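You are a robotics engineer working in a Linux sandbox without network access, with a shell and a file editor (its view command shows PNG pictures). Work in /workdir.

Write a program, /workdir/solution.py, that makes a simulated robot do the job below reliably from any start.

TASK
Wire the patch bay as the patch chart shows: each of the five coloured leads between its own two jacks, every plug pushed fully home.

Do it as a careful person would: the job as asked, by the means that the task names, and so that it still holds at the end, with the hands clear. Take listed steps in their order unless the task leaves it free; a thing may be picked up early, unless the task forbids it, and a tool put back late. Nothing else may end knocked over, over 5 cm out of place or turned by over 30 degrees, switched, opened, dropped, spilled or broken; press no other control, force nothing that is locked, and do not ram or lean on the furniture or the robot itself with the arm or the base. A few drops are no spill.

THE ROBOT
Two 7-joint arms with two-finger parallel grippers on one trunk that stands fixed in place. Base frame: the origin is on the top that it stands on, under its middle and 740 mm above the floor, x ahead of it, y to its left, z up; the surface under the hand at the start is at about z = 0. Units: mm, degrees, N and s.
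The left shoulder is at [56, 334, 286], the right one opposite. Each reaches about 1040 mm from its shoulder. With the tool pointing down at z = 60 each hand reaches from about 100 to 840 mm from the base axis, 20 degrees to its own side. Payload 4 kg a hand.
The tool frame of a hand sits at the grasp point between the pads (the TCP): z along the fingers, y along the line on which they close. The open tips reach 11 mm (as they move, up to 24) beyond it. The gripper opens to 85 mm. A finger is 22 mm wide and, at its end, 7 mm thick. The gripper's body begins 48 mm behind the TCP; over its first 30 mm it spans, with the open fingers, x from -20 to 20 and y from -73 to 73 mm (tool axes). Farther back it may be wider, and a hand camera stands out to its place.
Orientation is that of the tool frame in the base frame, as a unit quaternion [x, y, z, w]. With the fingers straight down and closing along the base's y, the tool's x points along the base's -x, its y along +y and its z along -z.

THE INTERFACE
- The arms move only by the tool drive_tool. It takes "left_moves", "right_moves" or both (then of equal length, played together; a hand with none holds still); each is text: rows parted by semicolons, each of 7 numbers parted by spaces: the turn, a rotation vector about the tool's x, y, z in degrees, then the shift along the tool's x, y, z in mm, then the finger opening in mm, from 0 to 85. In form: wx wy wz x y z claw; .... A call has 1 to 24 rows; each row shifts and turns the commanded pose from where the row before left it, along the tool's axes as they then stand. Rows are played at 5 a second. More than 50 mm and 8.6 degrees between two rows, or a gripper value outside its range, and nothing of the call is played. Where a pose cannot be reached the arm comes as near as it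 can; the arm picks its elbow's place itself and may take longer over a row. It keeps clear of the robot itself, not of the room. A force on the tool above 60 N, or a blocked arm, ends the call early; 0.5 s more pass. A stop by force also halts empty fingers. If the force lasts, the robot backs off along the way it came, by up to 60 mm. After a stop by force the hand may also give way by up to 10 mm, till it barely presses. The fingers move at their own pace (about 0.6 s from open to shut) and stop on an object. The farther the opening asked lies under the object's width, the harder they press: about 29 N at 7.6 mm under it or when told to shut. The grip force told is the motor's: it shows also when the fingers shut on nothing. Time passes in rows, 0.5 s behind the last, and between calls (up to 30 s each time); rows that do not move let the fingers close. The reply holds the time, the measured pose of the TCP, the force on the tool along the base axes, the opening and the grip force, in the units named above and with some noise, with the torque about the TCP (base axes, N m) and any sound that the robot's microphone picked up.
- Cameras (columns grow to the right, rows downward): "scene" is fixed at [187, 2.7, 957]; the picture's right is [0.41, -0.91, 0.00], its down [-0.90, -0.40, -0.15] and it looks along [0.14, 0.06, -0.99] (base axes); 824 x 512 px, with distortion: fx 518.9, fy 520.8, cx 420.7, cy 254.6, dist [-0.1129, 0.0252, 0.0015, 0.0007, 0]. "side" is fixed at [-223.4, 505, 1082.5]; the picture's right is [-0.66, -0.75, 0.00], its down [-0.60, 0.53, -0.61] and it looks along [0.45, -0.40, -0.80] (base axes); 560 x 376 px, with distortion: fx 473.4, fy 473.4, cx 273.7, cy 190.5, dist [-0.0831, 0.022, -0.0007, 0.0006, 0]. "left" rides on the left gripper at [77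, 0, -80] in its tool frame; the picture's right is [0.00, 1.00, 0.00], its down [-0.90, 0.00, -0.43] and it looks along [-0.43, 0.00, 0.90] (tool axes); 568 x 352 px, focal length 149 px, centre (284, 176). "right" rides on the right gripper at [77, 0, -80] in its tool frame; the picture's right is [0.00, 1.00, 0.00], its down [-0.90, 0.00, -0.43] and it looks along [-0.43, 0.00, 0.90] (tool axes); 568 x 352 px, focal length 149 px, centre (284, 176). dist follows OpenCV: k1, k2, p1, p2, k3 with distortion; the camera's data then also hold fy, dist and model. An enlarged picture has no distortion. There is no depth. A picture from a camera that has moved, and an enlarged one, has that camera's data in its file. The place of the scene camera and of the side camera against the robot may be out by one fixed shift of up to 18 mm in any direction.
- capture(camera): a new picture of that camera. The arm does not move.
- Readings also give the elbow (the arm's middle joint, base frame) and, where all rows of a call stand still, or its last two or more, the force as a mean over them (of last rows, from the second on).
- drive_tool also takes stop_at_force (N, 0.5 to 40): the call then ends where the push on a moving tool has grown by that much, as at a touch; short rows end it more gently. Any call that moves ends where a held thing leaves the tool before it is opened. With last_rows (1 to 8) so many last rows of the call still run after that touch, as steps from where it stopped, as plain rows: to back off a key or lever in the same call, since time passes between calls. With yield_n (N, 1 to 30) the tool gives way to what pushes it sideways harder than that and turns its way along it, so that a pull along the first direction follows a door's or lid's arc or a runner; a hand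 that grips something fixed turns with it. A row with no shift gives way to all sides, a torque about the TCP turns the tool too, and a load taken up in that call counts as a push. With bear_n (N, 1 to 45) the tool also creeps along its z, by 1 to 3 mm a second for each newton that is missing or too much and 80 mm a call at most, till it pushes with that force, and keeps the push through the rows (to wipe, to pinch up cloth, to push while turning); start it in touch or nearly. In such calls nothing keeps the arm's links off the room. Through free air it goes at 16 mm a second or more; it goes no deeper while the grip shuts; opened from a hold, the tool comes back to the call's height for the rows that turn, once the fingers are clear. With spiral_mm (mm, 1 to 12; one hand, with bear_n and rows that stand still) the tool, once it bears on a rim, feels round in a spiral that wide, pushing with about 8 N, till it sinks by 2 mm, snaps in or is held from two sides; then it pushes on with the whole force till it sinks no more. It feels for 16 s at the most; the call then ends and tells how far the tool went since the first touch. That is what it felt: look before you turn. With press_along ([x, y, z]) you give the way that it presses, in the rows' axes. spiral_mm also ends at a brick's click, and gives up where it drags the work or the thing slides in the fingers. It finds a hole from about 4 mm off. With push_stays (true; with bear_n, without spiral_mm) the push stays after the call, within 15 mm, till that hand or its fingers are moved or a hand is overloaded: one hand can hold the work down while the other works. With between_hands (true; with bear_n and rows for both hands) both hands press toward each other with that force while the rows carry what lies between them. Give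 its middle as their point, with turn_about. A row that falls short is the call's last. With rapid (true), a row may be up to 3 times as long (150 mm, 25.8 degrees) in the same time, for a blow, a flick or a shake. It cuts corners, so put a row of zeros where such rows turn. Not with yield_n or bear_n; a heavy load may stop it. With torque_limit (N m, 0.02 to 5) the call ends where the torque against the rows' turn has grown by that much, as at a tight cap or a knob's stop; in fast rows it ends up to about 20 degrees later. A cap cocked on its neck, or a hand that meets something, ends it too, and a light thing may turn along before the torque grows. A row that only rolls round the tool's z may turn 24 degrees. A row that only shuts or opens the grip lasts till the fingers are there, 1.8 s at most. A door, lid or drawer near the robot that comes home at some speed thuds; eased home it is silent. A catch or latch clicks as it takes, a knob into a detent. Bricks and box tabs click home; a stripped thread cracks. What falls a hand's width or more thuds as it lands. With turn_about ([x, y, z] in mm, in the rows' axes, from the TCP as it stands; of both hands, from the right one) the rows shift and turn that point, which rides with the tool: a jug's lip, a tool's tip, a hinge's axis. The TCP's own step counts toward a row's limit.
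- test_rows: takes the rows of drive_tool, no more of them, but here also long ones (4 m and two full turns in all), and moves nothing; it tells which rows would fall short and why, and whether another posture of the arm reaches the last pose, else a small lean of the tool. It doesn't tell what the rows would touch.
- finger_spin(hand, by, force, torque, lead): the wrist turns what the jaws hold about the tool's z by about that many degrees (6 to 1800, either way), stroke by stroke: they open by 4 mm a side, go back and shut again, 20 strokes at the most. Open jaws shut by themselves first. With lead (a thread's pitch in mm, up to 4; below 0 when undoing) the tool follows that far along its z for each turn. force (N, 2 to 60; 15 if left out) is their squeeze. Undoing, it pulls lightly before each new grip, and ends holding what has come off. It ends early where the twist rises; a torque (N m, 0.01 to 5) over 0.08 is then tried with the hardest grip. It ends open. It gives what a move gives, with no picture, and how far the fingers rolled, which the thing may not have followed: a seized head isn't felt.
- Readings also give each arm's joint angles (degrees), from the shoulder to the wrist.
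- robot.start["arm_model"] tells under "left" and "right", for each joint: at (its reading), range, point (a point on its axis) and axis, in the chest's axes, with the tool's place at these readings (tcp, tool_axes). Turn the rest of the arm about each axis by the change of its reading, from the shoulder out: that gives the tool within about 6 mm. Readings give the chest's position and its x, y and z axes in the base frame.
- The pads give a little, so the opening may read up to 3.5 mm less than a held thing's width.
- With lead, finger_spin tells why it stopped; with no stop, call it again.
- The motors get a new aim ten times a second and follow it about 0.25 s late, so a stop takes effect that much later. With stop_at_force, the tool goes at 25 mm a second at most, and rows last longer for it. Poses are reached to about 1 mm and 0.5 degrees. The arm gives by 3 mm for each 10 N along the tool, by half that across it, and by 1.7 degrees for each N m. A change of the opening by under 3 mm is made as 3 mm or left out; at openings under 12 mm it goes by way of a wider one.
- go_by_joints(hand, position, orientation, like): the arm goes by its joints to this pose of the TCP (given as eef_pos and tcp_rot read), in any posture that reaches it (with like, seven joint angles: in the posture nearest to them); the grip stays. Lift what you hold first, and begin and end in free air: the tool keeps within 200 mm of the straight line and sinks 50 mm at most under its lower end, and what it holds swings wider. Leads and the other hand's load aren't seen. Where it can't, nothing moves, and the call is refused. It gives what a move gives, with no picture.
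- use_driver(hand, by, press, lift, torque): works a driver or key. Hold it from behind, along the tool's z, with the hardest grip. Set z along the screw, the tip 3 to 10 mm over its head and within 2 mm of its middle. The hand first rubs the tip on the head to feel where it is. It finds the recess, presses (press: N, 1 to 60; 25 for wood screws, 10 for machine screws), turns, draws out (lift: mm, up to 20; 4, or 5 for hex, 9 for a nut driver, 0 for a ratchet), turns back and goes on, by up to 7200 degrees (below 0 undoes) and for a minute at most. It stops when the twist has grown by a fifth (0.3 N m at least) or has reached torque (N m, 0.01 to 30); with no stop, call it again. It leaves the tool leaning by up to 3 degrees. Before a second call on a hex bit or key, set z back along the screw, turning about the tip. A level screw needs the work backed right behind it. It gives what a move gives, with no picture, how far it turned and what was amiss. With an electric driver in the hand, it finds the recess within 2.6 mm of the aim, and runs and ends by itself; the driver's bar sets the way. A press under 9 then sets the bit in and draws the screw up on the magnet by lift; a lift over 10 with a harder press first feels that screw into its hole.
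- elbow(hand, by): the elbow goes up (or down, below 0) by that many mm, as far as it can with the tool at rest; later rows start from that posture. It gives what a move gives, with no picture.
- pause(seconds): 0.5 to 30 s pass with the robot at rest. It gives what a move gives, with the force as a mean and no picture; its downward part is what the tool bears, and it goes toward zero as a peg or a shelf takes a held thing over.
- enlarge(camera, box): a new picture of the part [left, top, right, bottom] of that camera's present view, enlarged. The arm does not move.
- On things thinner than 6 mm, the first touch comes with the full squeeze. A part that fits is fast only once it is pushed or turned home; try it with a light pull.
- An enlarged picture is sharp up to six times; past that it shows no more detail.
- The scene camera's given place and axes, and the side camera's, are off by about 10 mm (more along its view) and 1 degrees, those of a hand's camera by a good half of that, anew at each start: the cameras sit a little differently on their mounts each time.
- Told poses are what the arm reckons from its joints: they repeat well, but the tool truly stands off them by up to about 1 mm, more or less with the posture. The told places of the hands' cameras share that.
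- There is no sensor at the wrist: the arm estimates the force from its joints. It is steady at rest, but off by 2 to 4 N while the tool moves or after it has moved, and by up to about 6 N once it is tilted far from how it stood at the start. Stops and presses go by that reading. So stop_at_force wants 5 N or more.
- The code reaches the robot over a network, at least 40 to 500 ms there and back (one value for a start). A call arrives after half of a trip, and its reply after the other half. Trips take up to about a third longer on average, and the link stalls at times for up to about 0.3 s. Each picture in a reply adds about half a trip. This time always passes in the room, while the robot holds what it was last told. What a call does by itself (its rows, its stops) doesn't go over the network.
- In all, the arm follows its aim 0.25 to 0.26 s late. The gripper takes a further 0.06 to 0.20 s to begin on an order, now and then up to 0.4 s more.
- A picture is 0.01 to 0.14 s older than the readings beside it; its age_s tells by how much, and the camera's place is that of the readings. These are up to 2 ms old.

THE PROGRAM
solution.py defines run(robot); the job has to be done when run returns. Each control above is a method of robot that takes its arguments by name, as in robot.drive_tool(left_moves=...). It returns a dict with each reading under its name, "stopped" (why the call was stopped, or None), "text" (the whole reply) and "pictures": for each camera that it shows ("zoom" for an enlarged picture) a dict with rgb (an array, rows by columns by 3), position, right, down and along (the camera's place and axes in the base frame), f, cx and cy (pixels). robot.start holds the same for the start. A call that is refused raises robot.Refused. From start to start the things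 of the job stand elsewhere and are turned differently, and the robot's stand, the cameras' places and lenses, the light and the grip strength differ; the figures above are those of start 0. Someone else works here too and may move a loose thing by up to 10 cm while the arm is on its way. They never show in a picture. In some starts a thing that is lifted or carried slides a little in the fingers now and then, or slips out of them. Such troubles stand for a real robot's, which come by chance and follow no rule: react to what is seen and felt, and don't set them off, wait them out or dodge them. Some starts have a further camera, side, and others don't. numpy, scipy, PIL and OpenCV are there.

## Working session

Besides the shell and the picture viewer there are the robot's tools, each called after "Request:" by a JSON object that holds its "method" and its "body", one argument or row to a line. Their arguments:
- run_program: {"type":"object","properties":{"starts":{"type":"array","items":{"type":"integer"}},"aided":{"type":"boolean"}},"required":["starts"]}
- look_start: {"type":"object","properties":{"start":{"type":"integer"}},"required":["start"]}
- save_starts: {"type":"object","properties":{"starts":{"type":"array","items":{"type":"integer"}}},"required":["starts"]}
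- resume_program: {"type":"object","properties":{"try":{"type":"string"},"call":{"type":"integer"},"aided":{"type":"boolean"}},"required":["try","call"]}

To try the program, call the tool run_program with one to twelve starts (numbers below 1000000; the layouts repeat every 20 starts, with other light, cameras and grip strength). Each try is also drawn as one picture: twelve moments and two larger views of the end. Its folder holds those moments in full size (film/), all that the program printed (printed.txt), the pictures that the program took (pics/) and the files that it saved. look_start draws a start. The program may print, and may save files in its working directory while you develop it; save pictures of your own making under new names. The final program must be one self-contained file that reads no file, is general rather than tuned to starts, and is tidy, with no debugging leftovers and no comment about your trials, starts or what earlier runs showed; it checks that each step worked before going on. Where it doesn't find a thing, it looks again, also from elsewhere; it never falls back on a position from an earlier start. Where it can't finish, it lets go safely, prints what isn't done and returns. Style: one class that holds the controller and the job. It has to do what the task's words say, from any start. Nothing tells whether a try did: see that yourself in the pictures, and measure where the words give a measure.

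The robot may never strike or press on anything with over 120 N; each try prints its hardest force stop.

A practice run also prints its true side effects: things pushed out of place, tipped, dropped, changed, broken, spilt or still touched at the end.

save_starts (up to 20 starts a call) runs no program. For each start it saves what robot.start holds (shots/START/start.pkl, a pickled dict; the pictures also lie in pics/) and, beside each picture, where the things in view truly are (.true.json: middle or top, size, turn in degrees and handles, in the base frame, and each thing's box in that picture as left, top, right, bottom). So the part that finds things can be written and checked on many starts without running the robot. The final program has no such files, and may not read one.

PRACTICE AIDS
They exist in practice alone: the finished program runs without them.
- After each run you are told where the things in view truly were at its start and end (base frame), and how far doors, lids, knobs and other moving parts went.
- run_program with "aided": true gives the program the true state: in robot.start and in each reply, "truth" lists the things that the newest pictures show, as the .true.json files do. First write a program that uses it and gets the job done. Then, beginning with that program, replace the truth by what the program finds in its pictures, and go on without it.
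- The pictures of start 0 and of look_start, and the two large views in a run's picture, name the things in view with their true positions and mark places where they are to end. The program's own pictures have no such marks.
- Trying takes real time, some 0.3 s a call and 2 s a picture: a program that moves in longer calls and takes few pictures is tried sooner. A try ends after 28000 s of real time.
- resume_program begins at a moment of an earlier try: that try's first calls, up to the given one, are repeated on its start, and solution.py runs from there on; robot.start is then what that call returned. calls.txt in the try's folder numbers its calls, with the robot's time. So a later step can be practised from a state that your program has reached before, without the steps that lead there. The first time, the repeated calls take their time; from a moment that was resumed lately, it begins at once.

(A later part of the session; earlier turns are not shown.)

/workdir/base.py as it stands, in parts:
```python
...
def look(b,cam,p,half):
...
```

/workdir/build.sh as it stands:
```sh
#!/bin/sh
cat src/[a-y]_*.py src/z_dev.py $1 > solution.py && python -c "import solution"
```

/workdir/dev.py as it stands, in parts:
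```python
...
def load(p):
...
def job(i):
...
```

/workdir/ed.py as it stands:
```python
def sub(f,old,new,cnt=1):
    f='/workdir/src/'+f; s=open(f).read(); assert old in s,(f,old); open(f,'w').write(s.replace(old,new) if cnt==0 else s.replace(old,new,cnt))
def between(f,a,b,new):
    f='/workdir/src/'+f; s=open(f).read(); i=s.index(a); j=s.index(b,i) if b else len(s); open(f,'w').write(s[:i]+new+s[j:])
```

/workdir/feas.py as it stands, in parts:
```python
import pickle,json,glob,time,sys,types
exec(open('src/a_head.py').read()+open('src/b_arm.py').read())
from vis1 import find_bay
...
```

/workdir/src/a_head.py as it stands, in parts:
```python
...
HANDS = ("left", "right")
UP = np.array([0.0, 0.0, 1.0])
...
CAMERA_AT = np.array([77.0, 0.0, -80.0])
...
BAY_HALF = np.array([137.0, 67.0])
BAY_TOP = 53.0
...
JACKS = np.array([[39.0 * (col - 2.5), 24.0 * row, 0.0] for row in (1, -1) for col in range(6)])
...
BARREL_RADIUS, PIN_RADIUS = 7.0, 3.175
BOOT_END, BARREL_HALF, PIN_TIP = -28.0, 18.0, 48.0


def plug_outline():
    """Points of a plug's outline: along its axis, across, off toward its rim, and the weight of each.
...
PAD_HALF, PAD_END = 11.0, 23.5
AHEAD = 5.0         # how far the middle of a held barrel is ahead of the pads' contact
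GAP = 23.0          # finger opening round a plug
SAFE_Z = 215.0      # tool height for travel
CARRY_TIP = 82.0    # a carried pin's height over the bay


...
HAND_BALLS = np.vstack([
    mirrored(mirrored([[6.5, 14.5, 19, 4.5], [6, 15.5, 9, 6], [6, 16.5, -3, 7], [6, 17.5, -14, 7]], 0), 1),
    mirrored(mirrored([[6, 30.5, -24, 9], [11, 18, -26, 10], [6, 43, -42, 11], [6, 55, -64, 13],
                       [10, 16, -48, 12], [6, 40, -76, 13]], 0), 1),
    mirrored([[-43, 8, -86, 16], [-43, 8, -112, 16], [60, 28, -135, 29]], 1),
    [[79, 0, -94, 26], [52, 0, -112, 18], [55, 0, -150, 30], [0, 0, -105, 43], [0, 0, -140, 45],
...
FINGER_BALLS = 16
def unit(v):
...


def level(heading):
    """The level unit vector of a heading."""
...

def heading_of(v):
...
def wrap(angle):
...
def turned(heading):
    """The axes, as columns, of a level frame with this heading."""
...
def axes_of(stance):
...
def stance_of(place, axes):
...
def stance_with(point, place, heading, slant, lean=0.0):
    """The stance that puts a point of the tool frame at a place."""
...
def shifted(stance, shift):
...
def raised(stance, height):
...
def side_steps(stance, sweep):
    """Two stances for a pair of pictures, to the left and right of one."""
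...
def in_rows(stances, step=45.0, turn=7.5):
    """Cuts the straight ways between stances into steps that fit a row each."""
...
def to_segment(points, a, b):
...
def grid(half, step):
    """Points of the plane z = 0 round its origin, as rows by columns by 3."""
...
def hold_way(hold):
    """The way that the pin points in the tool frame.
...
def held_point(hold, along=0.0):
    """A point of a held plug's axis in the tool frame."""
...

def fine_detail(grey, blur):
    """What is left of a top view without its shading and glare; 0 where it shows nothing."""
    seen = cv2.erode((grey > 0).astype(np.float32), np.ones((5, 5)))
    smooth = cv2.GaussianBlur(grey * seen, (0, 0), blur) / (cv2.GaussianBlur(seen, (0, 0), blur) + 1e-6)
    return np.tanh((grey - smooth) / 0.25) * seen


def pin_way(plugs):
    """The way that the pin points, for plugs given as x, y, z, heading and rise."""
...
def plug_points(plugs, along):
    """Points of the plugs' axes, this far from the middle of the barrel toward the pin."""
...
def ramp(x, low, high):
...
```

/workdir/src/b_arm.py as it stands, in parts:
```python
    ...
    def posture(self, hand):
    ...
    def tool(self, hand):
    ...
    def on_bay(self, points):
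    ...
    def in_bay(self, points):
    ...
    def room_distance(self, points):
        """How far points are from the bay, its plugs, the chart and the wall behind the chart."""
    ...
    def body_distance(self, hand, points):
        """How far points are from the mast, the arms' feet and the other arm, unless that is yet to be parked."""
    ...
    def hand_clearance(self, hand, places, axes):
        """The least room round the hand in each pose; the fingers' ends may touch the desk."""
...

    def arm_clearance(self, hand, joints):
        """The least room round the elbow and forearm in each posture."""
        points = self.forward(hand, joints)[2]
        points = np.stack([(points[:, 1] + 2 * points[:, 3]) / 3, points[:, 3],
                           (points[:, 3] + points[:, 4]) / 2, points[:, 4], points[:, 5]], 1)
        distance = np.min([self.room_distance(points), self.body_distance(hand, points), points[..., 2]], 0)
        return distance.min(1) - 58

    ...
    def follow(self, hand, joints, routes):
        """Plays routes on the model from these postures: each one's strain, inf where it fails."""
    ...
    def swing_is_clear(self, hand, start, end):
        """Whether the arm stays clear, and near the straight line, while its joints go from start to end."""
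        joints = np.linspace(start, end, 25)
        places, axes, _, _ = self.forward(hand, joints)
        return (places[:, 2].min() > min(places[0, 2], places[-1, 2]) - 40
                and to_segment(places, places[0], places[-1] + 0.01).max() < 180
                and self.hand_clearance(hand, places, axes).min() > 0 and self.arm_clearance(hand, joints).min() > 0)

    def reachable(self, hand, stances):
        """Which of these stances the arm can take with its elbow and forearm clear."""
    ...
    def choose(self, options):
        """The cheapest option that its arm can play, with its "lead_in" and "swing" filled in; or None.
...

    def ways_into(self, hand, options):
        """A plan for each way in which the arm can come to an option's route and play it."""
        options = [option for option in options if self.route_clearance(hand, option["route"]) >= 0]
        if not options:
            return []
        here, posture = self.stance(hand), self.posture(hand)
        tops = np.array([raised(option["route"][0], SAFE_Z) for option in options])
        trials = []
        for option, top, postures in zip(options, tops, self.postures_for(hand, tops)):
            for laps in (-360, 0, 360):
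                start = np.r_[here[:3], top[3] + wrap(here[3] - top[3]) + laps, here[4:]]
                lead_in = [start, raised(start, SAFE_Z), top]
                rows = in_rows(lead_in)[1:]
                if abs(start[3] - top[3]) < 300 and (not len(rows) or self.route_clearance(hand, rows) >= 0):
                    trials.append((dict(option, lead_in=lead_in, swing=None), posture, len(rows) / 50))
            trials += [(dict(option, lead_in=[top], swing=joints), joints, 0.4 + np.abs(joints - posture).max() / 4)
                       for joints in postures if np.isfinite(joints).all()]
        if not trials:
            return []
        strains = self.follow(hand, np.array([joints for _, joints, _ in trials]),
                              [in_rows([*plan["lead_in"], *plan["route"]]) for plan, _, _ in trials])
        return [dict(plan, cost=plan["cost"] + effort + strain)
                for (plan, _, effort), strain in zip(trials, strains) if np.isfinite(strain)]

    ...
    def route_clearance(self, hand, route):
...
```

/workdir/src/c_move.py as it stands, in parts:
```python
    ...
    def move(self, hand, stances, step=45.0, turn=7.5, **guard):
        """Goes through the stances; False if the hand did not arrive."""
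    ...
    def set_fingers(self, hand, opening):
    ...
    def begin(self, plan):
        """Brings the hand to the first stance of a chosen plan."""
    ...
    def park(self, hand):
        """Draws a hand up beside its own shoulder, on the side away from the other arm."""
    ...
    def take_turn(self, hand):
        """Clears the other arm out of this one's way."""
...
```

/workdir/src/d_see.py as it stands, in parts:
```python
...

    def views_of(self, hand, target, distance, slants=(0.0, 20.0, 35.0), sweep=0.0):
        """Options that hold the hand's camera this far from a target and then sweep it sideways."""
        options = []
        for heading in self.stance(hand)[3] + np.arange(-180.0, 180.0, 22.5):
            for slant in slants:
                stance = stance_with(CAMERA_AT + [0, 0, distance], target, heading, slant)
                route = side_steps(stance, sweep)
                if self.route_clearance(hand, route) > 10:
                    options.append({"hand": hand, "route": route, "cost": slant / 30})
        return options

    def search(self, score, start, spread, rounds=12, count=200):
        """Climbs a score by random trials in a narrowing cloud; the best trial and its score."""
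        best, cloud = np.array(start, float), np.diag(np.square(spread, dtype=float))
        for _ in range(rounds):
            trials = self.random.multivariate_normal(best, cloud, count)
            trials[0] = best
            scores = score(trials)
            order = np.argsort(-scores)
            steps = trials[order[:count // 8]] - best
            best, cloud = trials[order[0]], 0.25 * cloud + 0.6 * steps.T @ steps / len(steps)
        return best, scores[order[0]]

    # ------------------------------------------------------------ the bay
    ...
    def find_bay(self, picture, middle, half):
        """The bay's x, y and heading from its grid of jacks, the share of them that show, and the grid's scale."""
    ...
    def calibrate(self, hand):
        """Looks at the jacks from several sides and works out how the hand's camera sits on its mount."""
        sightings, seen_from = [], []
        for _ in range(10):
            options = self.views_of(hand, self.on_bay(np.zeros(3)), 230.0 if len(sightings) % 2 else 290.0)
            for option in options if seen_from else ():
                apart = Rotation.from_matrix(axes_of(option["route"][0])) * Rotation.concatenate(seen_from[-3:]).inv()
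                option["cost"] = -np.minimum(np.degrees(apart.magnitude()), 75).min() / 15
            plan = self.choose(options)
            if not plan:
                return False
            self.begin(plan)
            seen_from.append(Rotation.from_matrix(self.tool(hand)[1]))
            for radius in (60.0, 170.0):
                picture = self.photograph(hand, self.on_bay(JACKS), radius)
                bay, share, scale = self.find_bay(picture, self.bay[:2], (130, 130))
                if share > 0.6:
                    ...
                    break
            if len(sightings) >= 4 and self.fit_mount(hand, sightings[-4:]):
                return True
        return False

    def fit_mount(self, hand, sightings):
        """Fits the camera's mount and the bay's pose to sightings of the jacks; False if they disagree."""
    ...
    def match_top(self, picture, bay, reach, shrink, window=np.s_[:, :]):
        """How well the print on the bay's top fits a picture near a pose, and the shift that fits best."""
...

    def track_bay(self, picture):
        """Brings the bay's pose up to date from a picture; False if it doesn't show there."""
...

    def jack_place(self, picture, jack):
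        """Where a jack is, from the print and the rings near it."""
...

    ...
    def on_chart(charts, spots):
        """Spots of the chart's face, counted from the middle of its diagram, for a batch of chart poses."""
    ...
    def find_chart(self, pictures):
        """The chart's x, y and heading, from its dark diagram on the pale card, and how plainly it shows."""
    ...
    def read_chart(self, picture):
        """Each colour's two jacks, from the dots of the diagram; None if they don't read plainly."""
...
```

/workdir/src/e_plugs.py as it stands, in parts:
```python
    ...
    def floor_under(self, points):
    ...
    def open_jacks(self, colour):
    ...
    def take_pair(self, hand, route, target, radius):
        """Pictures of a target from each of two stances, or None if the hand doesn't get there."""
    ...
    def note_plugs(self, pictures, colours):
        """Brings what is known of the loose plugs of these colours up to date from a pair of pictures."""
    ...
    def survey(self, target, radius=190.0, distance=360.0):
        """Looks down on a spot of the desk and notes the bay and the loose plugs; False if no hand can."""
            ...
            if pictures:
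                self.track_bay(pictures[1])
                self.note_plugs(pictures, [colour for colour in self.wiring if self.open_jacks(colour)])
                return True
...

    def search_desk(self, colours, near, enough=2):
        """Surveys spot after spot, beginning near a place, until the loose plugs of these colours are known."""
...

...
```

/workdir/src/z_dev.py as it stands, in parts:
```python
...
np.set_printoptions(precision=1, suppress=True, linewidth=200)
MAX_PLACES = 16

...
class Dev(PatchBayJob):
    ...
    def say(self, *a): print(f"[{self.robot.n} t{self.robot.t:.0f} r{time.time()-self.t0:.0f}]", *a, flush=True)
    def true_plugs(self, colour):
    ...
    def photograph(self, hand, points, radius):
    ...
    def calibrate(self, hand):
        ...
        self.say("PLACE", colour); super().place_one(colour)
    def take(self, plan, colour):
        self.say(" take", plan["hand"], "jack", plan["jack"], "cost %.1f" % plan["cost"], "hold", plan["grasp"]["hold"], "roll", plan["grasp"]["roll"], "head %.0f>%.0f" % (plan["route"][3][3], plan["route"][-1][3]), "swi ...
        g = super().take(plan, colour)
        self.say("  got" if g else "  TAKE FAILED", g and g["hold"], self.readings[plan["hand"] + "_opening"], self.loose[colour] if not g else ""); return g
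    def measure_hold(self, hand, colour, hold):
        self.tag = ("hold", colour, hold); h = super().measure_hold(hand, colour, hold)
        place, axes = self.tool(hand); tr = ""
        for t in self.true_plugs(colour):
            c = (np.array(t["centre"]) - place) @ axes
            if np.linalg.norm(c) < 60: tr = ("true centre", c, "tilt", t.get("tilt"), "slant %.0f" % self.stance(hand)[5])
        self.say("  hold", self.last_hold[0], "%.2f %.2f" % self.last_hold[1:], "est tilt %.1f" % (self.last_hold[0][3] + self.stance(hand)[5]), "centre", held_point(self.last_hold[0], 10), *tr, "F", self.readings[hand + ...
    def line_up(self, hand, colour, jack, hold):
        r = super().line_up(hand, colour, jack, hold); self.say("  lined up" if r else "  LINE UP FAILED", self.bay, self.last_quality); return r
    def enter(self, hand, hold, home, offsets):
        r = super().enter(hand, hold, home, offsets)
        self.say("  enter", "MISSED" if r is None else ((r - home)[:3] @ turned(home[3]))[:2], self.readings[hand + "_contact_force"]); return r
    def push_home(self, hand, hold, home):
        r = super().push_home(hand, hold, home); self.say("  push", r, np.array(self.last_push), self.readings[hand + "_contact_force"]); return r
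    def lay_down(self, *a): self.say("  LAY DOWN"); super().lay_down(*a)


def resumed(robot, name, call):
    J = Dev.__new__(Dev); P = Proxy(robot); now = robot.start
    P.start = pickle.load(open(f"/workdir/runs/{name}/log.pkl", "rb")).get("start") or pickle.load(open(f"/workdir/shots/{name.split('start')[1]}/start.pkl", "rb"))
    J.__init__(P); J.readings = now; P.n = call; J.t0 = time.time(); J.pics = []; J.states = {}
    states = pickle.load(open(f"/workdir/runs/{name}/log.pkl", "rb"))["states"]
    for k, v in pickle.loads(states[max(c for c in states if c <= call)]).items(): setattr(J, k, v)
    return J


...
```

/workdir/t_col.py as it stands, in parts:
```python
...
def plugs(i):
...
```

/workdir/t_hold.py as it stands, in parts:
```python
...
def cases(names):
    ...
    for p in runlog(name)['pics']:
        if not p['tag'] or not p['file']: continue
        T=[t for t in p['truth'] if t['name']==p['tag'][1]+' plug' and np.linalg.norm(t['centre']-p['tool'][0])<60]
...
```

```bash
cd /workdir && cat > src/f_plan.py <<'E'

    # ------------------------------------------------------------ grasps

    @staticmethod
    def hold_for(angle, depth=6.0):
        """The hold with the plug at this angle and its axis this deep in the pads."""
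        way = hold_way(np.array([0.0, 0.0, 0.0, angle, 0.0]))
        down = np.sign(angle) * np.array([-way[2], 0.0, way[0]])
        line = (abs(down[0]) * PAD_HALF + down[2] * PAD_END - depth) * down + np.outer(np.arange(-40, 40, 0.1), way)
        on_pad = line[(np.abs(line[:, 0]) <= PAD_HALF) & (line[:, 2] <= PAD_END)]
        return np.r_[on_pad.mean(0) + AHEAD * way, angle, 0.0]

    @staticmethod
    def grasp_stance(plug, hold, roll=0.0):
        """The stances that take plugs in a hold, rolled about the plug's axis from right above it."""
        way, held = pin_way(plug), hold_way(hold)
        across, roll = np.cross(UP, level(plug[..., 3])), np.radians(roll)[..., None]
        down = np.cos(roll) * np.cross(across, way) + np.sin(roll) * across
        held_down = np.sign(hold[3]) * unit(np.array([-held[2], 0, held[0]]))
        axes = (np.stack([np.broadcast_to(way, down.shape), down, np.cross(way, down)], -1)
                @ np.array([held, held_down, np.cross(held, held_down)]))
        return stance_of(plug[..., :3] - axes @ held_point(hold), axes)

    def grasps(self, hand, plug, angle, margin=2.0):
        """The grasps of a plug at an angle that have room, each as deep as the things round it allow."""
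        tips = np.array([[x, y, PAD_END] for x in (-PAD_HALF, PAD_HALF) for y in (-GAP / 2 - 7, GAP / 2 + 7)])
        others = [other for plugs in self.loose.values() for other in plugs if np.linalg.norm(other[:3] - plug[:3]) > 10]
        rolls, found = np.arange(-180.0, 180.0, 6.0), {}
        for depth in np.arange(3.0, 8.1, 0.5):
            hold = self.hold_for(angle, depth)
            stances = self.grasp_stance(plug, hold, rolls)
            axes = axes_of(stances)
            corners = stances[:, None, :3] + tips @ axes.transpose(0, 2, 1)
            fits = np.flatnonzero(np.all(corners[..., 2] > self.floor_under(corners) + 0.7, 1)
                                  & (axes[:, 2, 2] < -0.3) & (np.abs(stances[:, 4]) < 45))
            rooms = self.hand_clearance(hand, stances[fits, :3], axes[fits])
            balls = stances[fits, None, :3] + HAND_BALLS[:, :3] @ axes[fits].transpose(0, 2, 1)
            crowds = np.full(len(fits), 20.0)
            for other in others:
                apart = to_segment(balls, *plug_points(other, (BOOT_END, PIN_TIP - 5))) - HAND_BALLS[:, 3]
                crowds = np.minimum(crowds, apart.min(1) - BARREL_RADIUS)
            costs = (1.5 * ramp(rooms, 8, 0) + 2 * ramp(crowds, 3, -5) + max(6 - depth, 0) / 2 - depth / 50
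                     + np.abs(stances[fits, 4]) / 30 + self.loop_cost(stances[fits]))
            for k, room, cost in zip(fits, rooms, costs):
                if room > margin and (k not in found or cost < found[k]["cost"]):
                    found[k] = {"stance": stances[k], "hold": hold, "roll": rolls[k], "cost": cost}
        return sorted(found.values(), key=lambda grasp: grasp["cost"])

    def keep_reachable(self, hand, choices):
        return [choice for choice, can in zip(choices, self.reachable(hand, [c["stance"] for c in choices])) if can]

    def best_grasps(self, hand, plug, angle, count):
        """A few reachable grasps that differ plainly in their roll, each with the route down to it."""
        kept = []
        for grasp in self.keep_reachable(hand, self.grasps(hand, plug, angle)):
            if len(kept) < count and all(abs(wrap(grasp["roll"] - other["roll"])) > 20 for other in kept):
                route = self.approach(hand, grasp["stance"])
                kept += [dict(grasp, route=route)] if route else []
        return kept

    def approach(self, hand, stance):
        """The stances from the two for a last look at a plug down to its grasp; None if there is no room."""
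        for rise in (0.0, 30.0, 60.0):
            looks = side_steps(shifted(stance, rise * UP - (95 + rise) * axes_of(stance)[:, 2]), 50.0)
            route = [*looks, shifted(stance, (40 + rise) * UP), stance]
            if self.route_clearance(hand, looks) > 8 and self.route_clearance(hand, route) >= 0:
                return route
        return None

    # ------------------------------------------------------------ ways for a held plug

    def insertions(self, hand, jack, hold, margin=0.0):
        """The ways to stand a held plug in a jack that leave the hand room: its stance at home, and a cost."""
        tip, home = held_point(hold, PIN_TIP), self.on_bay(JACKS[jack]) - UP * PIN_LENGTH
        stances = np.array([stance_with(tip, home, heading, -hold[3], hold[4])
                            for heading in self.bay[2] + np.arange(0, 360, 15)])
        rooms = self.hand_clearance(hand, stances[:, :3], axes_of(stances))
        costs = 2 * ramp(rooms, 7, 0) + self.loop_cost(stances)
        return [{"stance": stance, "cost": cost} for stance, cost, room in zip(stances, costs, rooms) if room >= margin]

    def homes(self, hand, colour, hold, margin=0.0):
        """The insertions of a held plug, in each open jack of its lead, that the arm can reach."""
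        return self.keep_reachable(hand, [dict(way, jack=jack) for jack in self.open_jacks(colour)
                                          for way in self.insertions(hand, jack, hold, margin)])

    @staticmethod
    def over(home):
        """The stance in which a plug is held right over the jack that it is home in at this one."""
        return shifted(home, UP * (PIN_LENGTH + HOVER))

    @staticmethod
    def windings(stance, heading):
        """A stance once for each sensible way of turning to it from a heading."""
        turns = [turn for turn in wrap(stance[3] - heading) + np.array([-360, 0, 360]) if abs(turn) < 240]
        return [np.r_[stance[:3], heading + turn, stance[4:]] for turn in turns]

    def lifted(self, stance, colour, height):
        """A stance raised to a height, or as far as the cord lets it where the lead's other plug is seated."""
        for jack in self.wiring[colour]:
            if jack in self.seated:
                away = np.linalg.norm(stance[:2] - self.on_bay(JACKS[jack])[:2])
                height = min(height, 90 + np.sqrt(max(CORD_REACH ** 2 - away ** 2, 80 ** 2)))
        return raised(stance, height)

    def deliveries(self, colour, start, homes, others):
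        """Options that carry a plug from a stance, over the cords of the finished leads, to one of these homes."""
        options = []
        for way in homes:
            drag = sum(np.linalg.norm(other[:2] - self.on_bay(JACKS[way["jack"]])[:2]) for other in others) / 100
            for home in self.windings(way["stance"], start[3]):
                for height, cost in ((SAFE_Z + 10, 0.0), (180.0, 2.0)) if len(self.seated) > 1 else ((180.0, 0.0),):
                    over = self.over(home)
                    route = [self.lifted(start, colour, height), self.lifted(over, colour, height), over, home]
                    options.append({"jack": way["jack"], "route": route,
                                    "cost": way["cost"] + drag + cost + abs(home[3] - start[3]) / 120})
        return options

    def resting_places(self, hand, colour, plug):
        """Flat poses near a plug, on open desk and within its cord's reach, that suit a grasp for its jack."""
        others = [other for plugs in self.loose.values() for other in plugs if other is not plug]
        anchors = [self.on_bay(JACKS[jack]) for jack in self.wiring[colour] if jack in self.seated]
        spots = np.r_[plug[:2], BARREL_RADIUS] + grid((200, 200), 25).reshape(-1, 3)
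        known = np.vstack([*self.desk, [0, 0], self.chart[:2], self.on_bay(grid(BAY_HALF, 67).reshape(-1, 3))[:, :2]])
        desk = cv2.convexHull(known.astype(np.float32))
        poses = np.array([[*spot, plug[3] + turn, 0] for spot in spots for turn in np.arange(-150, 181, 30.0)
                          if cv2.pointPolygonTest(desk, tuple(spot[:2]), True) > -10]).reshape(-1, 5)
        lengths = plug_points(poses, (-60, -20, 20, 55))
        good = np.minimum(self.room_distance(lengths), self.body_distance(hand, lengths)).min(1) > 25
        for other in others:
            good &= to_segment(lengths, *plug_points(other, (BOOT_END, PIN_TIP))).min(1) > 35
        costs = np.linalg.norm(poses[:, :2] - plug[:2], axis=1) / 80 + np.abs(poses[:, 3] - plug[3]) / 90
        for end in anchors + [other[:3] for other in self.loose[colour] if other is not plug]:
            slack = end - lengths[:, 0]
            good &= np.linalg.norm(slack, axis=1) < 200
            costs += ramp(np.sum(unit(slack) * pin_way(poses), 1), -0.2, 0.8)
        if not good.any():
            return []
        poses, costs, usual = poses[good], costs[good], self.hold_for(45.0)
        stances = self.grasp_stance(poses, usual)
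        handover = np.full(len(poses), np.inf)
        for taker in self.mounts:
            if self.homes(taker, colour, usual, 2.0):
                free = np.flatnonzero(self.hand_clearance(taker, stances[:, :3], axes_of(stances)) > 18)
                free = free[self.reachable(taker, stances[free])]
                handover[free] = np.minimum(handover[free], 0.0 if taker == hand else 1.0 + 3 * len(anchors))
        costs += handover + self.loop_cost(stances)
        return [(poses[k], costs[k]) for k in np.argsort(costs)[:25] if np.isfinite(costs[k])]

    def layings(self, colour, plug, start, hold, places):
        """Options that carry a plug from a stance to one of these resting places."""
        options = []
        for place, cost in places:
            way = plug_points(np.linspace(plug, place, 10)[2:], (BOOT_END, 0, PIN_TIP))
            height = start[2] + 30 if plug[2] < 45 and self.room_distance(way).min() > 4 else SAFE_Z
            for end in self.windings(self.grasp_stance(place + [0, 0, 2, 0, 0], hold), start[3]):
                route = [self.lifted(start, colour, height), self.lifted(end, colour, height), end]
                options.append({"route": route, "place": place, "cost": cost + (height == SAFE_Z)})
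        return options

    def picks(self, hand, colour):
        """Options that take one of a lead's loose plugs straight to one of its open jacks."""
        options = []
        for angle, angle_cost in INSERTION_ANGLES:
            homes = self.homes(hand, colour, self.hold_for(angle), 2.0)
            for plug in self.loose[colour] if homes else ():
                others = [other for other in self.loose[colour] if other is not plug]
                for grasp in self.best_grasps(hand, plug, angle, 4):
                    options += [dict(way, hand=hand, plug=plug, grasp=grasp, route=grasp["route"] + way["route"],
                                     cost=angle_cost + grasp["cost"] + way["cost"])
                                for way in self.deliveries(colour, grasp["stance"], homes, others)]
        return options

    def shifts(self, hand, colour):
        """Options that take one of a lead's loose plugs to where it can be grasped anew for its jack."""
        options = []
        for plug in self.loose[colour]:
            places = self.resting_places(hand, colour, plug)
            grasps = [dict(grasp, cost=grasp["cost"] + abs(abs(angle) - 90) / 90 + 2 * (angle < 0))
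                      for angle in (45.0, 70.0, 90.0, 110.0, 135.0, -45.0, -70.0, -90.0, -110.0, -135.0)
                      for grasp in self.best_grasps(hand, plug, angle, 2)]
            for grasp in sorted(grasps, key=lambda each: each["cost"])[:8]:
                options += [dict(way, hand=hand, plug=plug, grasp=grasp, route=grasp["route"] + way["route"],
                                 cost=grasp["cost"] + way["cost"])
                            for way in self.layings(colour, plug, grasp["stance"], grasp["hold"], places)]
        return options
E
cat > src/g_job.py <<'E'

    # ------------------------------------------------------------ handling

    def holds_plug(self, hand):
        return 9.0 < self.readings[hand + "_opening"] < 17.0

    def held_plug(self, hand, hold):
        """The pose of the plug that a hand holds."""
        place, axes = self.tool(hand)
        way = axes @ hold_way(hold)
        heading = heading_of(way) if way[2] > -0.95 else self.stance(hand)[3]
        return np.r_[place + axes @ held_point(hold), heading, np.degrees(np.arcsin(way[2]))]

    def pin_tip(self, hand, hold):
        place, axes = self.tool(hand)
        return place + axes @ held_point(hold, PIN_TIP)

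    def take(self, plan, colour):
        """Looks at a plan's plug from close by and grasps it; the hold, or None with the hand empty."""
        hand, route = plan["hand"], plan["route"]
        if self.openings[hand] != GAP:
            self.set_fingers(hand, GAP)
        pictures = self.begin(plan) and self.take_pair(hand, route[:2], plan["plug"][:3], 65.0)
        if not pictures:
            return None
        self.look_for_bay(hand)
        self.note_plugs(pictures, [colour])
        plug = min(self.loose[colour], key=lambda plug: np.linalg.norm(plug[:3] - plan["plug"][:3]), default=None)
        if plug is None or np.linalg.norm(plug[:3] - plan["plug"][:3]) > 20:
            return None
        options = []
        for grasp in self.grasps(hand, plug, plan["grasp"]["hold"][3], margin=0.0):
            stance = self.windings(grasp["stance"], route[3][3])[0]
            stance[3] = route[3][3] + wrap(stance[3] - route[3][3])
            change = np.linalg.norm(stance[3:] - route[3][3:])
            if change < 25:
                options.append({"route": [stance + route[2] - route[3], shifted(stance, 18 * UP), stance],
                                "hold": grasp["hold"], "cost": grasp["cost"] + change / 40})
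        grasp = self.playable(hand, options)
        if not grasp:
            return None
        if self.move(hand, grasp["route"][:2], step=30.0) and self.move(hand, grasp["route"][2:], step=5.0, stop_at_force=10):
            self.set_fingers(hand, 0.0)
            if self.holds_plug(hand):
                self.loose[colour] = [other for other in self.loose[colour] if other is not plug]
                return grasp["hold"]
        self.let_go(hand)
        return None

    def let_go(self, hand):
        """Opens the fingers and draws the hand back along them, out of any cord, and up."""
        self.set_fingers(hand, GAP)
        here = self.stance(hand)
        backs = [shifted(here, 12 * UP - far * axes_of(here)[:, 2]) for far in (150, 110, 70, 35, 0)]
        way = self.playable(hand, [{"route": [back, raised(back, SAFE_Z)], "cost": 2 * k} for k, back in enumerate(backs)])
        self.move(hand, way["route"] if way else [raised(here, SAFE_Z)], step=25.0)

    def carry(self, hand, route):
        """Eases a held plug off what it rests on and takes it along a route; whether it got there."""
        return (self.move(hand, [shifted(self.stance(hand, route[0][3]), 15 * UP)], step=8.0)
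                and self.move(hand, route, step=30.0) and self.holds_plug(hand))

    def line_up(self, hand, colour, jack, grasped):
        """Measures the held plug and the jack and stands the one upright over the other.

        Gives the hold and the stance in which the plug will be home, which is None if that can't be done.
        """
        hold = grasped
        for _ in range(4):
            if not self.holds_plug(hand):
                break
            hold = self.measure_hold(hand, colour, grasped)
            picture = self.photograph(hand, self.on_bay(JACKS[jack]), 85.0)
            if not (self.track_bay(picture) or self.look_for_bay(hand)) or not firm(hold):
                break
            here = self.stance(hand)
            way = self.playable(hand, [
                {"route": [self.over(home), home], "cost": way["cost"] + abs(home[3] - here[3]) / 25}
                for way in self.insertions(hand, jack, hold) for home in self.windings(way["stance"], here[3])])
            if not way:
                break
            over, home = way["route"]
            if np.linalg.norm((over - here)[:2]) < 25 and np.linalg.norm((over - here)[3:]) < 9:
                return hold, shifted(home, self.jack_place(picture, jack) - self.on_bay(JACKS[jack]))
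            self.move(hand, [over], step=30.0)
        return hold, None

    def enter(self, hand, hold, home, offsets):
        """Feels for the jack's mouth at these offsets; the stance for home once the pin is in, or None."""
        for offset in offsets:
            aim = shifted(home, turned(home[3]) @ np.r_[offset, 0])
            if not self.move(hand, [shifted(aim, UP * (PIN_LENGTH + 5))], step=25.0) or not self.holds_plug(hand):
                return None
            self.move(hand, [shifted(aim, UP * (PIN_LENGTH - 8))], step=2.5, stop_at_force=7)
            if self.pin_tip(hand, hold)[2] < BAY_TOP - 4.5:
                return aim
            self.move(hand, [shifted(self.stance(hand, home[3]), 8 * UP)])
        return None

    def push_home(self, hand, home):
        """Pushes the pin down its jack and eases off; whether the plug went home."""
        self.snapped = False
        self.move(hand, [shifted(home, -7 * UP)], step=4.0, stop_at_force=22)
        short = self.stance(hand)[2] - home[2]
        push = self.readings[hand + "_contact_force"][2]
        if not self.snapped and push < 24:
            self.move(hand, [shifted(self.stance(hand), -4 * UP)], step=2.0, stop_at_force=12)
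            short = self.stance(hand)[2] - home[2]
            push = self.readings[hand + "_contact_force"][2]
        self.last_push = (self.snapped, short, push)
        self.move(hand, [shifted(self.stance(hand), UP * 0.18 * max(push, 0))])
        return (self.snapped or short < 1.5) and self.holds_plug(hand)

    def plug_in(self, hand, colour, jack, grasped):
        """Puts the plug that is held over a jack into it and notes it as seated; its last known hold."""
        for offsets in SEARCHES:
            hold, home = self.line_up(hand, colour, jack, grasped)
            if home is None:
                break
            aim = self.enter(hand, hold, home, offsets)
            if aim is not None and self.push_home(hand, aim):
                self.seated[jack] = colour
                break
            self.move(hand, [raised(self.stance(hand), self.over(home)[2])], step=15.0)
        return hold

    def lay_down(self, hand, colour, hold):
        """Lays the held plug on open desk, still in the fingers; False if no good place is within reach."""
        here, plug = self.stance(hand), self.held_plug(hand, hold)
        way = self.playable(hand, self.layings(colour, plug, here, hold, self.resting_places(hand, colour, plug)))
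        if way:
            self.carry(hand, [*way["route"][:2], shifted(way["route"][2], 15 * UP)])
        low = self.stance(hand)
        drop = min(self.held_plug(hand, hold)[2] - BARREL_RADIUS, self.pin_tip(hand, hold)[2] - PIN_RADIUS)
        while drop > 0 and self.route_clearance(hand, [low, shifted(low, -drop * UP)]) < 0:
            drop -= 5
        self.move(hand, [shifted(low, -max(drop, 0) * UP)], step=5.0, stop_at_force=7)
        return bool(way)

    def regrip(self, hand, colour, hold):
        """Takes a plug that lies between the fingers anew for its jack, keeping it caged; the hold, or None."""
        here, plug = self.stance(hand), self.held_plug(hand, hold)
        if hold[3] < 20 or plug[2] > BARREL_RADIUS + 5 or not self.holds_plug(hand):
            return None
        plug[2], plug[4] = BARREL_RADIUS, 0.0
        options = []
        for angle, angle_cost in INSERTION_ANGLES:
            sweep = [self.grasp_stance(plug, self.hold_for(between))
                     for between in np.linspace(hold[3], angle, int(abs(hold[3] - angle) / 6) + 2)]
            sweep = [np.r_[stance[:3], here[3] + wrap(stance[3] - here[3]), stance[4:]] for stance in sweep]
            homes = self.homes(hand, colour, self.hold_for(angle), 2.0)
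            options += [{"sweep": sweep, "angle": angle, "route": sweep + way["route"], "cost": angle_cost + way["cost"]}
                        for way in self.deliveries(colour, sweep[-1], homes, self.loose[colour])]
        way = self.playable(hand, options)
        if not way:
            return None
        self.set_fingers(hand, CAGE)
        if not self.move(hand, way["sweep"], stop_at_force=10):
            return None
        self.set_fingers(hand, 0.0)
        return self.hold_for(way["angle"]) if self.holds_plug(hand) else None

    def deliver(self, hand, colour, hold):
        """Gets a held plug into a jack, with a fresh grip where its hold won't do; else lays it down."""
        seated = len(self.seated)
        for jack in self.open_jacks(colour):
            off = self.pin_tip(hand, hold) - self.on_bay(JACKS[jack])
            if np.linalg.norm(off[:2]) < 4 and off[2] < -4 and self.push_home(
                    hand, shifted(self.stance(hand), -UP * (PIN_LENGTH + off[2]))):
                self.seated[jack] = colour
        for regrips in (2, 1, 0):
            if len(self.seated) > seated:
                break
            homes = self.homes(hand, colour, hold) if firm(hold) else []
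            way = self.playable(hand, self.deliveries(colour, self.stance(hand), homes, self.loose[colour]))
            if way and self.carry(hand, way["route"][:-1]):
                hold = self.plug_in(hand, colour, way["jack"], hold)
            if len(self.seated) > seated or not self.holds_plug(hand):
                break
            hold = self.regrip(hand, colour, hold) if self.lay_down(hand, colour, hold) and regrips else None
            if hold is None:
                break
        spot = self.tool(hand)[0]
        self.let_go(hand)
        return spot

    def best_plan(self, colour):
        """The cheapest plan of either hand for one of a lead's loose plugs, with that hand at work; or None."""
        hands = sorted(self.mounts, key=lambda hand: hand != self.active)
        best = (np.inf, None, None)
        for options_for, hand in [(options_for, hand) for options_for in (self.picks, self.shifts) for hand in hands]:
            extra = 1.0 * (hand != self.active) + 4.5 * (options_for == self.shifts)
            if best[0] < extra + 3.0:
                continue
            plan = self.choose(options_for(hand, colour))
            if plan and plan["cost"] + extra < best[0]:
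                best = (plan["cost"] + extra, plan, options_for)
        _, plan, options_for = best
        if plan and plan["hand"] != self.active:
            self.take_turn(plan["hand"])
            return self.choose(options_for(plan["hand"], colour))
        return plan

    def place_one(self, colour):
        """One try at getting one more of a lead's plugs into its jack."""
        if not self.loose[colour]:
            self.search_desk([colour], self.on_bay(JACKS[self.wiring[colour]].mean(0)), 1)
        plan = self.best_plan(colour)
        if not plan:
            self.loose[colour] = []
            return
        hold = self.take(plan, colour)
        if hold is None:
            if not self.loose[colour]:
                self.survey(plan["plug"][:3] * [1, 1, 0])
            return
        seated = len(self.seated)
        spot = self.deliver(plan["hand"], colour, hold)
        if self.open_jacks(colour):
            if len(self.seated) > seated:
                away = (self.loose[colour] + [plan["plug"]])[0][:3] - spot
                spot = spot + away * min(0.8, 140 / np.linalg.norm(away))
            self.loose[colour] = []
            self.survey(spot * [1, 1, 0])

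    # ------------------------------------------------------------ the job

    def find_things(self):
        """Finds the bay and the chart in the first pictures."""
        pictures = list(self.robot.start["pictures"].values())
        found = [self.find_bay(picture, (380, 170), (260, 440)) for picture in pictures]
        self.bay = np.median([bay for bay, share, _ in found if share > 0.7], 0)
        self.chart, _ = self.find_chart(pictures)

    def read_wiring(self):
        """Reads the chart from close by, from another side if it doesn't read plainly."""
        hand = self.active
        for turn in (0, 30, -30, 15, -15):
            middle = self.on_chart(self.chart[None], np.zeros((1, 2)))[0, 0]
            options = self.views_of(hand, middle, 300.0, (25.0, 45.0))
            for option in options:
                option["cost"] = abs(wrap(option["route"][0][3] - self.chart[2] - 90 - turn)) / 20
            plan = self.choose([option for option in options if option["cost"] < 3])
            if plan and self.begin(plan):
                picture = self.photograph(hand, middle, 190.0)
                chart, plainness = self.find_chart([picture])
                if plainness > 0.75:
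                    self.chart = chart
                    self.wiring = self.read_chart(picture)
                    if self.wiring:
                        return True
        return False

    def inspect(self):
        hand, seen_from = self.active, []
        for _ in range(4):
            if not self.fresh_view(hand, self.views_of(hand, self.on_bay(20 * UP), 330.0, (35.0,)), seen_from):
                break
            self.tag = "inspect"
            self.track_bay(self.photograph(hand, self.on_bay(JACKS + 20 * UP), 30.0))

    def run(self):
        self.find_things()
        for hand in HANDS:
            self.take_turn(hand)
            self.calibrate(hand)
        if self.mounts and self.active not in self.mounts:
            self.take_turn(HANDS[self.active == "left"])
        if not self.mounts or not self.read_wiring():
            print("Not done: the bay or the chart could not be made out.")
            return
        self.search_desk(list(self.wiring), None)
        for colour in sorted(self.wiring, key=lambda colour: np.abs(JACKS[self.wiring[colour], 0]).sum()):
            for _ in range(6):
                if self.open_jacks(colour):
                    self.place_one(colour)
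        self.inspect()
        self.park(self.active)
E
python - <<'E'
from ed import *
sub('a_head.py','''SAFE_Z = 215.0      # tool height for travel
CARRY_TIP = 82.0    # a carried pin's height over the bay
''','''CAGE = 18.0         # finger opening that frees a plug but keeps it from rolling
SAFE_Z = 260.0      # tool height for travel, over the cords of the finished leads
HOVER = 82.0        # a held pin's height over the bay while it is lined up

# Angles between the fingers and a plug that suit its insertion, each with a cost.
INSERTION_ANGLES = ((45.0, 0.0), (55.0, 0.4), (35.0, 0.6), (66.0, 1.0))
# Where a pin feels for a jack's mouth, toward the camera and sideways, after each fresh look.
SEARCHES = ([(0, 0), (3, 0), (-3, 0)], [(0, 0), (0, 2.5), (0, -2.5), (5.5, 0), (-5.5, 0)],
            [(2.5, 2.5), (-2.5, -2.5), (2.5, -2.5), (-2.5, 2.5)])
''')
sub('a_head.py','''BOOT_END, BARREL_HALF, PIN_TIP = -28.0, 18.0, 48.0
''','''BOOT_END, BARREL_HALF, PIN_TIP = -28.0, 18.0, 48.0
PIN_LENGTH = PIN_TIP - BARREL_HALF
CORD_REACH = 275.0      # how far a lead's two ends may be taken apart
''')
sub('a_head.py','''def fine_detail''','''def firm(hold):
    """Whether a hold has the pin pointing well ahead and enough of the barrel between the pads to push it."""
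    barrel = held_point(hold, np.arange(-BARREL_HALF, BARREL_HALF)[:, None])
    between = (np.abs(barrel[:, 0]) <= PAD_HALF) & (barrel[:, 2] <= PAD_END)
    lowest = np.max(np.array([[PAD_HALF, 0, PAD_END], [-PAD_HALF, 0, PAD_END]]) @ hold_way(hold))
    return 20 < hold[3] < 76 and between.sum() >= 4 and held_point(hold, BARREL_HALF) @ hold_way(hold) > lowest + 4


def fine_detail''')
sub('b_arm.py','''    def arm_clearance''','''    def loop_cost(self, stances):
        """How deep the hand is, in each stance, where the cords of the finished leads are apt to be."""
        points = stances[:, None, :3] + HAND_BALLS[FINGER_BALLS:, :3] @ axes_of(stances).transpose(0, 2, 1)
        cost = np.zeros(len(stances))
        for jacks in self.wiring.values():
            if all(jack in self.seated for jack in jacks):
                apart = to_segment(points, *self.on_bay(JACKS[jacks] + 95 * UP)) - HAND_BALLS[FINGER_BALLS:, 3]
                cost += 0.8 * ramp(apart[:, -12:].min(1), 70, -30)
        return cost

    def arm_clearance''')
sub('b_arm.py','min(places[0, 2], places[-1, 2]) - 40','min(places[0, 2], places[-1, 2]) - 25')
sub('b_arm.py','''    def ways_into''','''    def playable(self, hand, options):
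        """The cheapest option whose route the hand can play from where it is; or None."""
        options = sorted(options, key=lambda option: option["cost"])
        for first in range(0, min(len(options), 200), 40):
            clear = [option for option in options[first:first + 40] if self.route_clearance(hand, option["route"]) >= 0]
            if clear:
                routes = [in_rows([self.stance(hand, option["route"][0][3]), *option["route"]]) for option in clear]
                costs = self.follow(hand, np.tile(self.posture(hand), (len(clear), 1)), routes)
                if np.isfinite(costs).any():
                    return clear[np.argmin(costs + [option["cost"] for option in clear])]
        return None

    def ways_into''')
between('d_see.py','    def views_of','    def search','''    def views_of(self, hand, target, distance, slants=(0.0, 20.0, 35.0), sweep=0.0):
        """Options that hold the hand's camera this far from a target and then sweep it sideways."""
        options = []
        for heading in self.stance(hand)[3] + np.arange(-180.0, 180.0, 22.5):
            for slant in slants:
                stance = stance_with(CAMERA_AT + [0, 0, distance], target, heading, slant)
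                route = side_steps(stance, sweep)
                if self.route_clearance(hand, route) > 10:
                    options.append({"hand": hand, "route": route, "cost": slant / 30 + self.loop_cost(stance[None])[0]})
        return options

    def fresh_view(self, hand, options, seen_from):
        """Goes to the view that differs most from the last few, and adds it to them; False if there is none."""
        for option in options if seen_from else ():
            apart = Rotation.from_matrix(axes_of(option["route"][0])) * Rotation.concatenate(seen_from[-4:]).inv()
            option["cost"] = -np.minimum(np.degrees(apart.magnitude()), 100).min() / 15
        plan = self.choose(options)
        if plan:
            self.begin(plan)
            seen_from.append(Rotation.from_matrix(self.tool(hand)[1]))
        return bool(plan)

''')
between('d_see.py','''        for _ in range(10):
            options = self.views_of(hand, self.on_bay''','''            for radius in (60.0, 170.0)''','''        for count in range(12):
            distance, slants = (230.0, (-40.0, -30.0)) if count % 2 else (290.0, (0.0, 20.0, 35.0))
            if not self.fresh_view(hand, self.views_of(hand, self.on_bay(np.zeros(3)), distance, slants), seen_from):
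                continue
''')
sub('d_see.py','len(sightings) >= 4 and self.fit_mount(hand, sightings[-4:])','len(sightings) >= 6 and self.fit_mount(hand, sightings[-6:])')
between('d_see.py','    def track_bay','    def jack_place','''    def track_bay(self, picture, reach=12, turns=np.arange(-2.0, 2.1, 1.0), least=0.25):
        """Brings the bay's pose up to date from a picture; False if it doesn't show there."""
        poses = self.bay + np.outer(turns, UP)
        qualities, shifts = zip(*(self.match_top(picture, pose, reach, 3) for pose in poses))
        best = int(np.argmax(qualities))
        self.last_quality = qualities[best]
        if qualities[best] < least or best in (0, len(poses) - 1):
            return False
        low, high, next_high = qualities[best - 1:best + 2]
        turn = (turns[1] - turns[0]) * (next_high - low) / (4 * high - 2 * low - 2 * next_high)
        self.bay = poses[best] + shifts[best] + turn * UP
        return True

    def look_for_bay(self, hand):
        """Checks on the bay from where the hand is, far round its last pose if need be; whether it shows."""
        picture = self.photograph(hand, self.on_bay(JACKS), 130.0)
        return self.track_bay(picture) or self.track_bay(picture, 140, np.arange(-90.0, 90.1, 1.5), 0.28)

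''')
sub('e_plugs.py','''                self.track_bay(pictures[1])
''','''                if not self.track_bay(pictures[1]):
                    self.look_for_bay(hand)
''')
between('z_dev.py','    def take(self','def resumed','''    def take(self, plan, colour):
        self.say(" take", plan["hand"], "jack", plan.get("jack"), "cost %.1f" % plan["cost"], "angle", plan["grasp"]["hold"][3], "roll", plan["grasp"]["roll"], "head %.0f>%.0f" % (plan["route"][3][3], plan["route"][-1][3]), "top %.0f" % plan["route"][5][2], "swing" * (plan["swing"] is not None), self.in_bay(plan["place"][:3])[:2] if "place" in plan else "")
        g = super().take(plan, colour)
        if g is None: self.say("  TAKE FAILED", self.readings[plan["hand"] + "_opening"], self.loose[colour], self.readings["stopped"])
        return g
    def measure_hold(self, hand, colour, hold):
        self.tag = ("hold", colour, hold); h = super().measure_hold(hand, colour, hold)
        place, axes = self.tool(hand); tr = ""
        for t in self.true_plugs(colour):
            c = (np.array(t["centre"]) - place) @ axes
            if np.linalg.norm(c) < 60: tr = ("true", t.get("tilt"), "dcentre", held_point(h, 10) - c)
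        self.say("  hold", h - hold, "%.2f" % self.last_hold[2], "tilt %.1f" % np.degrees(np.arccos(-(axes @ hold_way(h))[2])), *tr); return h
    def line_up(self, hand, colour, jack, hold):
        r = super().line_up(hand, colour, jack, hold); self.say("  lined up" if r[1] is not None else "  LINE UP FAILED", jack, self.bay, np.array(self.last_quality[:2] if isinstance(self.last_quality, tuple) else self.last_quality).round(2).tolist()); return r
    def enter(self, hand, hold, home, offsets):
        r = super().enter(hand, hold, home, offsets)
        if r is None or np.abs(r - home).max() > 0: self.say("  ENTER", "MISSED" if r is None else ((r - home)[:3] @ turned(home[3]))[:2], self.readings[hand + "_contact_force"])
        return r
    def push_home(self, hand, home):
        r = super().push_home(hand, home); self.say("  push" if r else "  PUSH FAILED", np.array(self.last_push), self.readings[hand + "_contact_force"]); return r
    def lay_down(self, hand, *a): r = super().lay_down(hand, *a); self.say("  LAID DOWN", r, self.in_bay(self.tool(hand)[0])); return r
    def regrip(self, *a): r = super().regrip(*a); self.say("  REGRIP", r); return r
    def look_for_bay(self, hand):
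        old = self.bay.copy(); r = super().look_for_bay(hand)
        if not r or np.abs(self.bay - old).max() > 4: self.say("  BAY", r, self.bay - old, "%.2f" % self.last_quality)
        return r


''')
sub('z_dev.py','MAX_PLACES = 16','MAX_PLACES = 15')
E
sed -i "s/if not p\['tag'\] or/if not p['tag'] or p['tag']=='inspect' or/" t_hold.py
cat > t_plan.py <<'E'
from dev import *
from t_col import plugs
B=pickle.load(open('bays.pkl','rb'))
def setup(i):
    J=job(i); J.bay=B[i]; J.chart,_=J.find_chart(list(J.robot.start['pictures'].values())); J.mounts={h:np.zeros(6) for h in HANDS}
    J.wiring={'green': [3, 8], 'blue': [2, 7], 'white': [1, 11], 'red': [0, 10], 'yellow': [5, 6]}
    for k,c,a in plugs(i): J.loose[k].append(np.r_[c[:2],7,heading_of(a),0]); J.desk.append(c[:2])
    return J
if __name__=='__main__':
  for i in map(int,sys.argv[1:]):
    J=setup(i); print('start',i)
    for k in J.wiring:
        line=f'  {k:7s}{J.in_bay(J.loose[k][0][:3])[:2].round()} '; ok=False
        for f in (J.picks,J.shifts):
            for h in HANDS:
                J.active=HANDS[h=='left']; t0=time.time(); o=f(h,k); pl=J.choose(o); ok|=bool(pl)
                line+=f" | {h[0]} n={len(o)} "+(f"c={pl['cost']:.1f} j{pl.get('jack')} th{pl['grasp']['hold'][3]:.0f} r{pl['grasp']['roll']:.0f} {pl['route'][3][3]:.0f}>{pl['route'][-1][3]:.0f} z{pl['route'][5][2]:.0f}" if pl else '--')+f" {time.time()-t0:.1f}s"
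            if ok: break
        print(line)
        J.loose[k]=[]; J.seated.update({j:k for j in J.wiring[k]})
E
./build.sh && python t_plan.py 0 2 3 5
```

```text
start 0
  green  [34. 97.]  | l n=125 c=1.2 j3 th45 r0 -90>-90 z197 1.6s | r n=150 c=3.5 j3 th66 r0 -90>-46 z193 1.0s
  blue   [258. -21.]  | l n=200 -- 1.6s | r n=128 c=3.5 j7 th45 r0 178>180 z270 1.2s
  white  [-112. -121.]  | l n=28 c=5.9 j11 th66 r-6 162>194 z270 0.6s | r n=44 c=5.6 j11 th66 r6 162>134 z270 1.2s
  red    [-298.  -26.]  | l n=240 c=4.0 j0 th45 r0 179>360 z270 1.4s | r n=24 -- 1.3s
  yellow [ 139. -158.]  | l n=38 c=6.0 j5 th55 r0 -141>30 z270 1.8s | r n=42 c=4.8 j6 th66 r0 -141>-180 z270 1.6s
start 2
  green  [ 22. 125.]  | l n=302 c=5.2 j3 th55 r0 -159>-104 z195 1.4s | r n=4 -- 1.0s
  blue   [270.  89.]  | l n=184 c=5.8 j7 th66 r0 130>106 z270 1.7s | r n=32 c=7.5 j2 th55 r0 130>-59 z270 1.3s
  white  [ -92. -128.]  | l n=70 c=6.9 j11 th66 r6 142>91 z270 1.8s | r n=0 -- 0.7s
  red    [-242. -105.]  | l n=258 c=2.2 j0 th45 r0 119>91 z270 2.6s | r n=0 -- 0.7s
  yellow [177. -33.]  | l n=282 c=3.2 j5 th45 r0 125>-44 z270 1.4s | r n=158 c=2.2 j5 th45 r0 125>241 z270 2.0s
start 3
  green  [ 33. 138.]  | l n=242 c=1.3 j3 th45 r0 -101>-98 z197 2.6s | r n=216 c=4.7 j3 th66 r0 -101>-38 z193 2.1s
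  blue   [ 217. -104.]  | l n=280 c=6.6 j7 th66 r0 170>367 z270 2.2s | r n=320 c=3.4 j7 th45 r0 170>172 z270 1.2s
  white  [-224.    6.]  | l n=278 c=3.5 j11 th45 r0 -174>-158 z270 1.2s | r n=236 c=6.6 j11 th66 r0 -174>-398 z270 1.6s
  red    [-297.   61.]  | l n=206 c=4.2 j0 th45 r0 -174>7 z270 1.9s | r n=34 -- 1.3s
  yellow [174.   6.]  | l n=100 c=6.6 j5 th66 r0 177>397 z193 2.0s | r n=156 c=3.0 j5 th55 r0 177>-38 z270 1.8s
start 5
  green  [ 25. 146.]  | l n=302 c=3.7 j3 th55 r0 -133>-102 z195 1.7s | r n=0 -- 0.9s
  blue   [256.  32.]  | l n=296 c=4.7 j7 th55 r0 128>123 z270 1.7s | r n=24 -- 1.2s
  white  [-253.   17.]  | l n=156 -- 1.9s | r n=0 -- 0.6s | l n=136 c=1.1 jNone th90 r0 160>160 z54 2.4s | r n=0 -- 1.7s
  red    [-292.  -85.]  | l n=316 c=3.0 j0 th55 r0 138>108 z270 1.7s | r n=0 -- 1.1s
  yellow [167. -11.]  | l n=126 c=3.1 j5 th45 r0 131>-42 z270 1.9s | r n=64 c=1.9 j5 th45 r0 131>228 z270 1.8s
```

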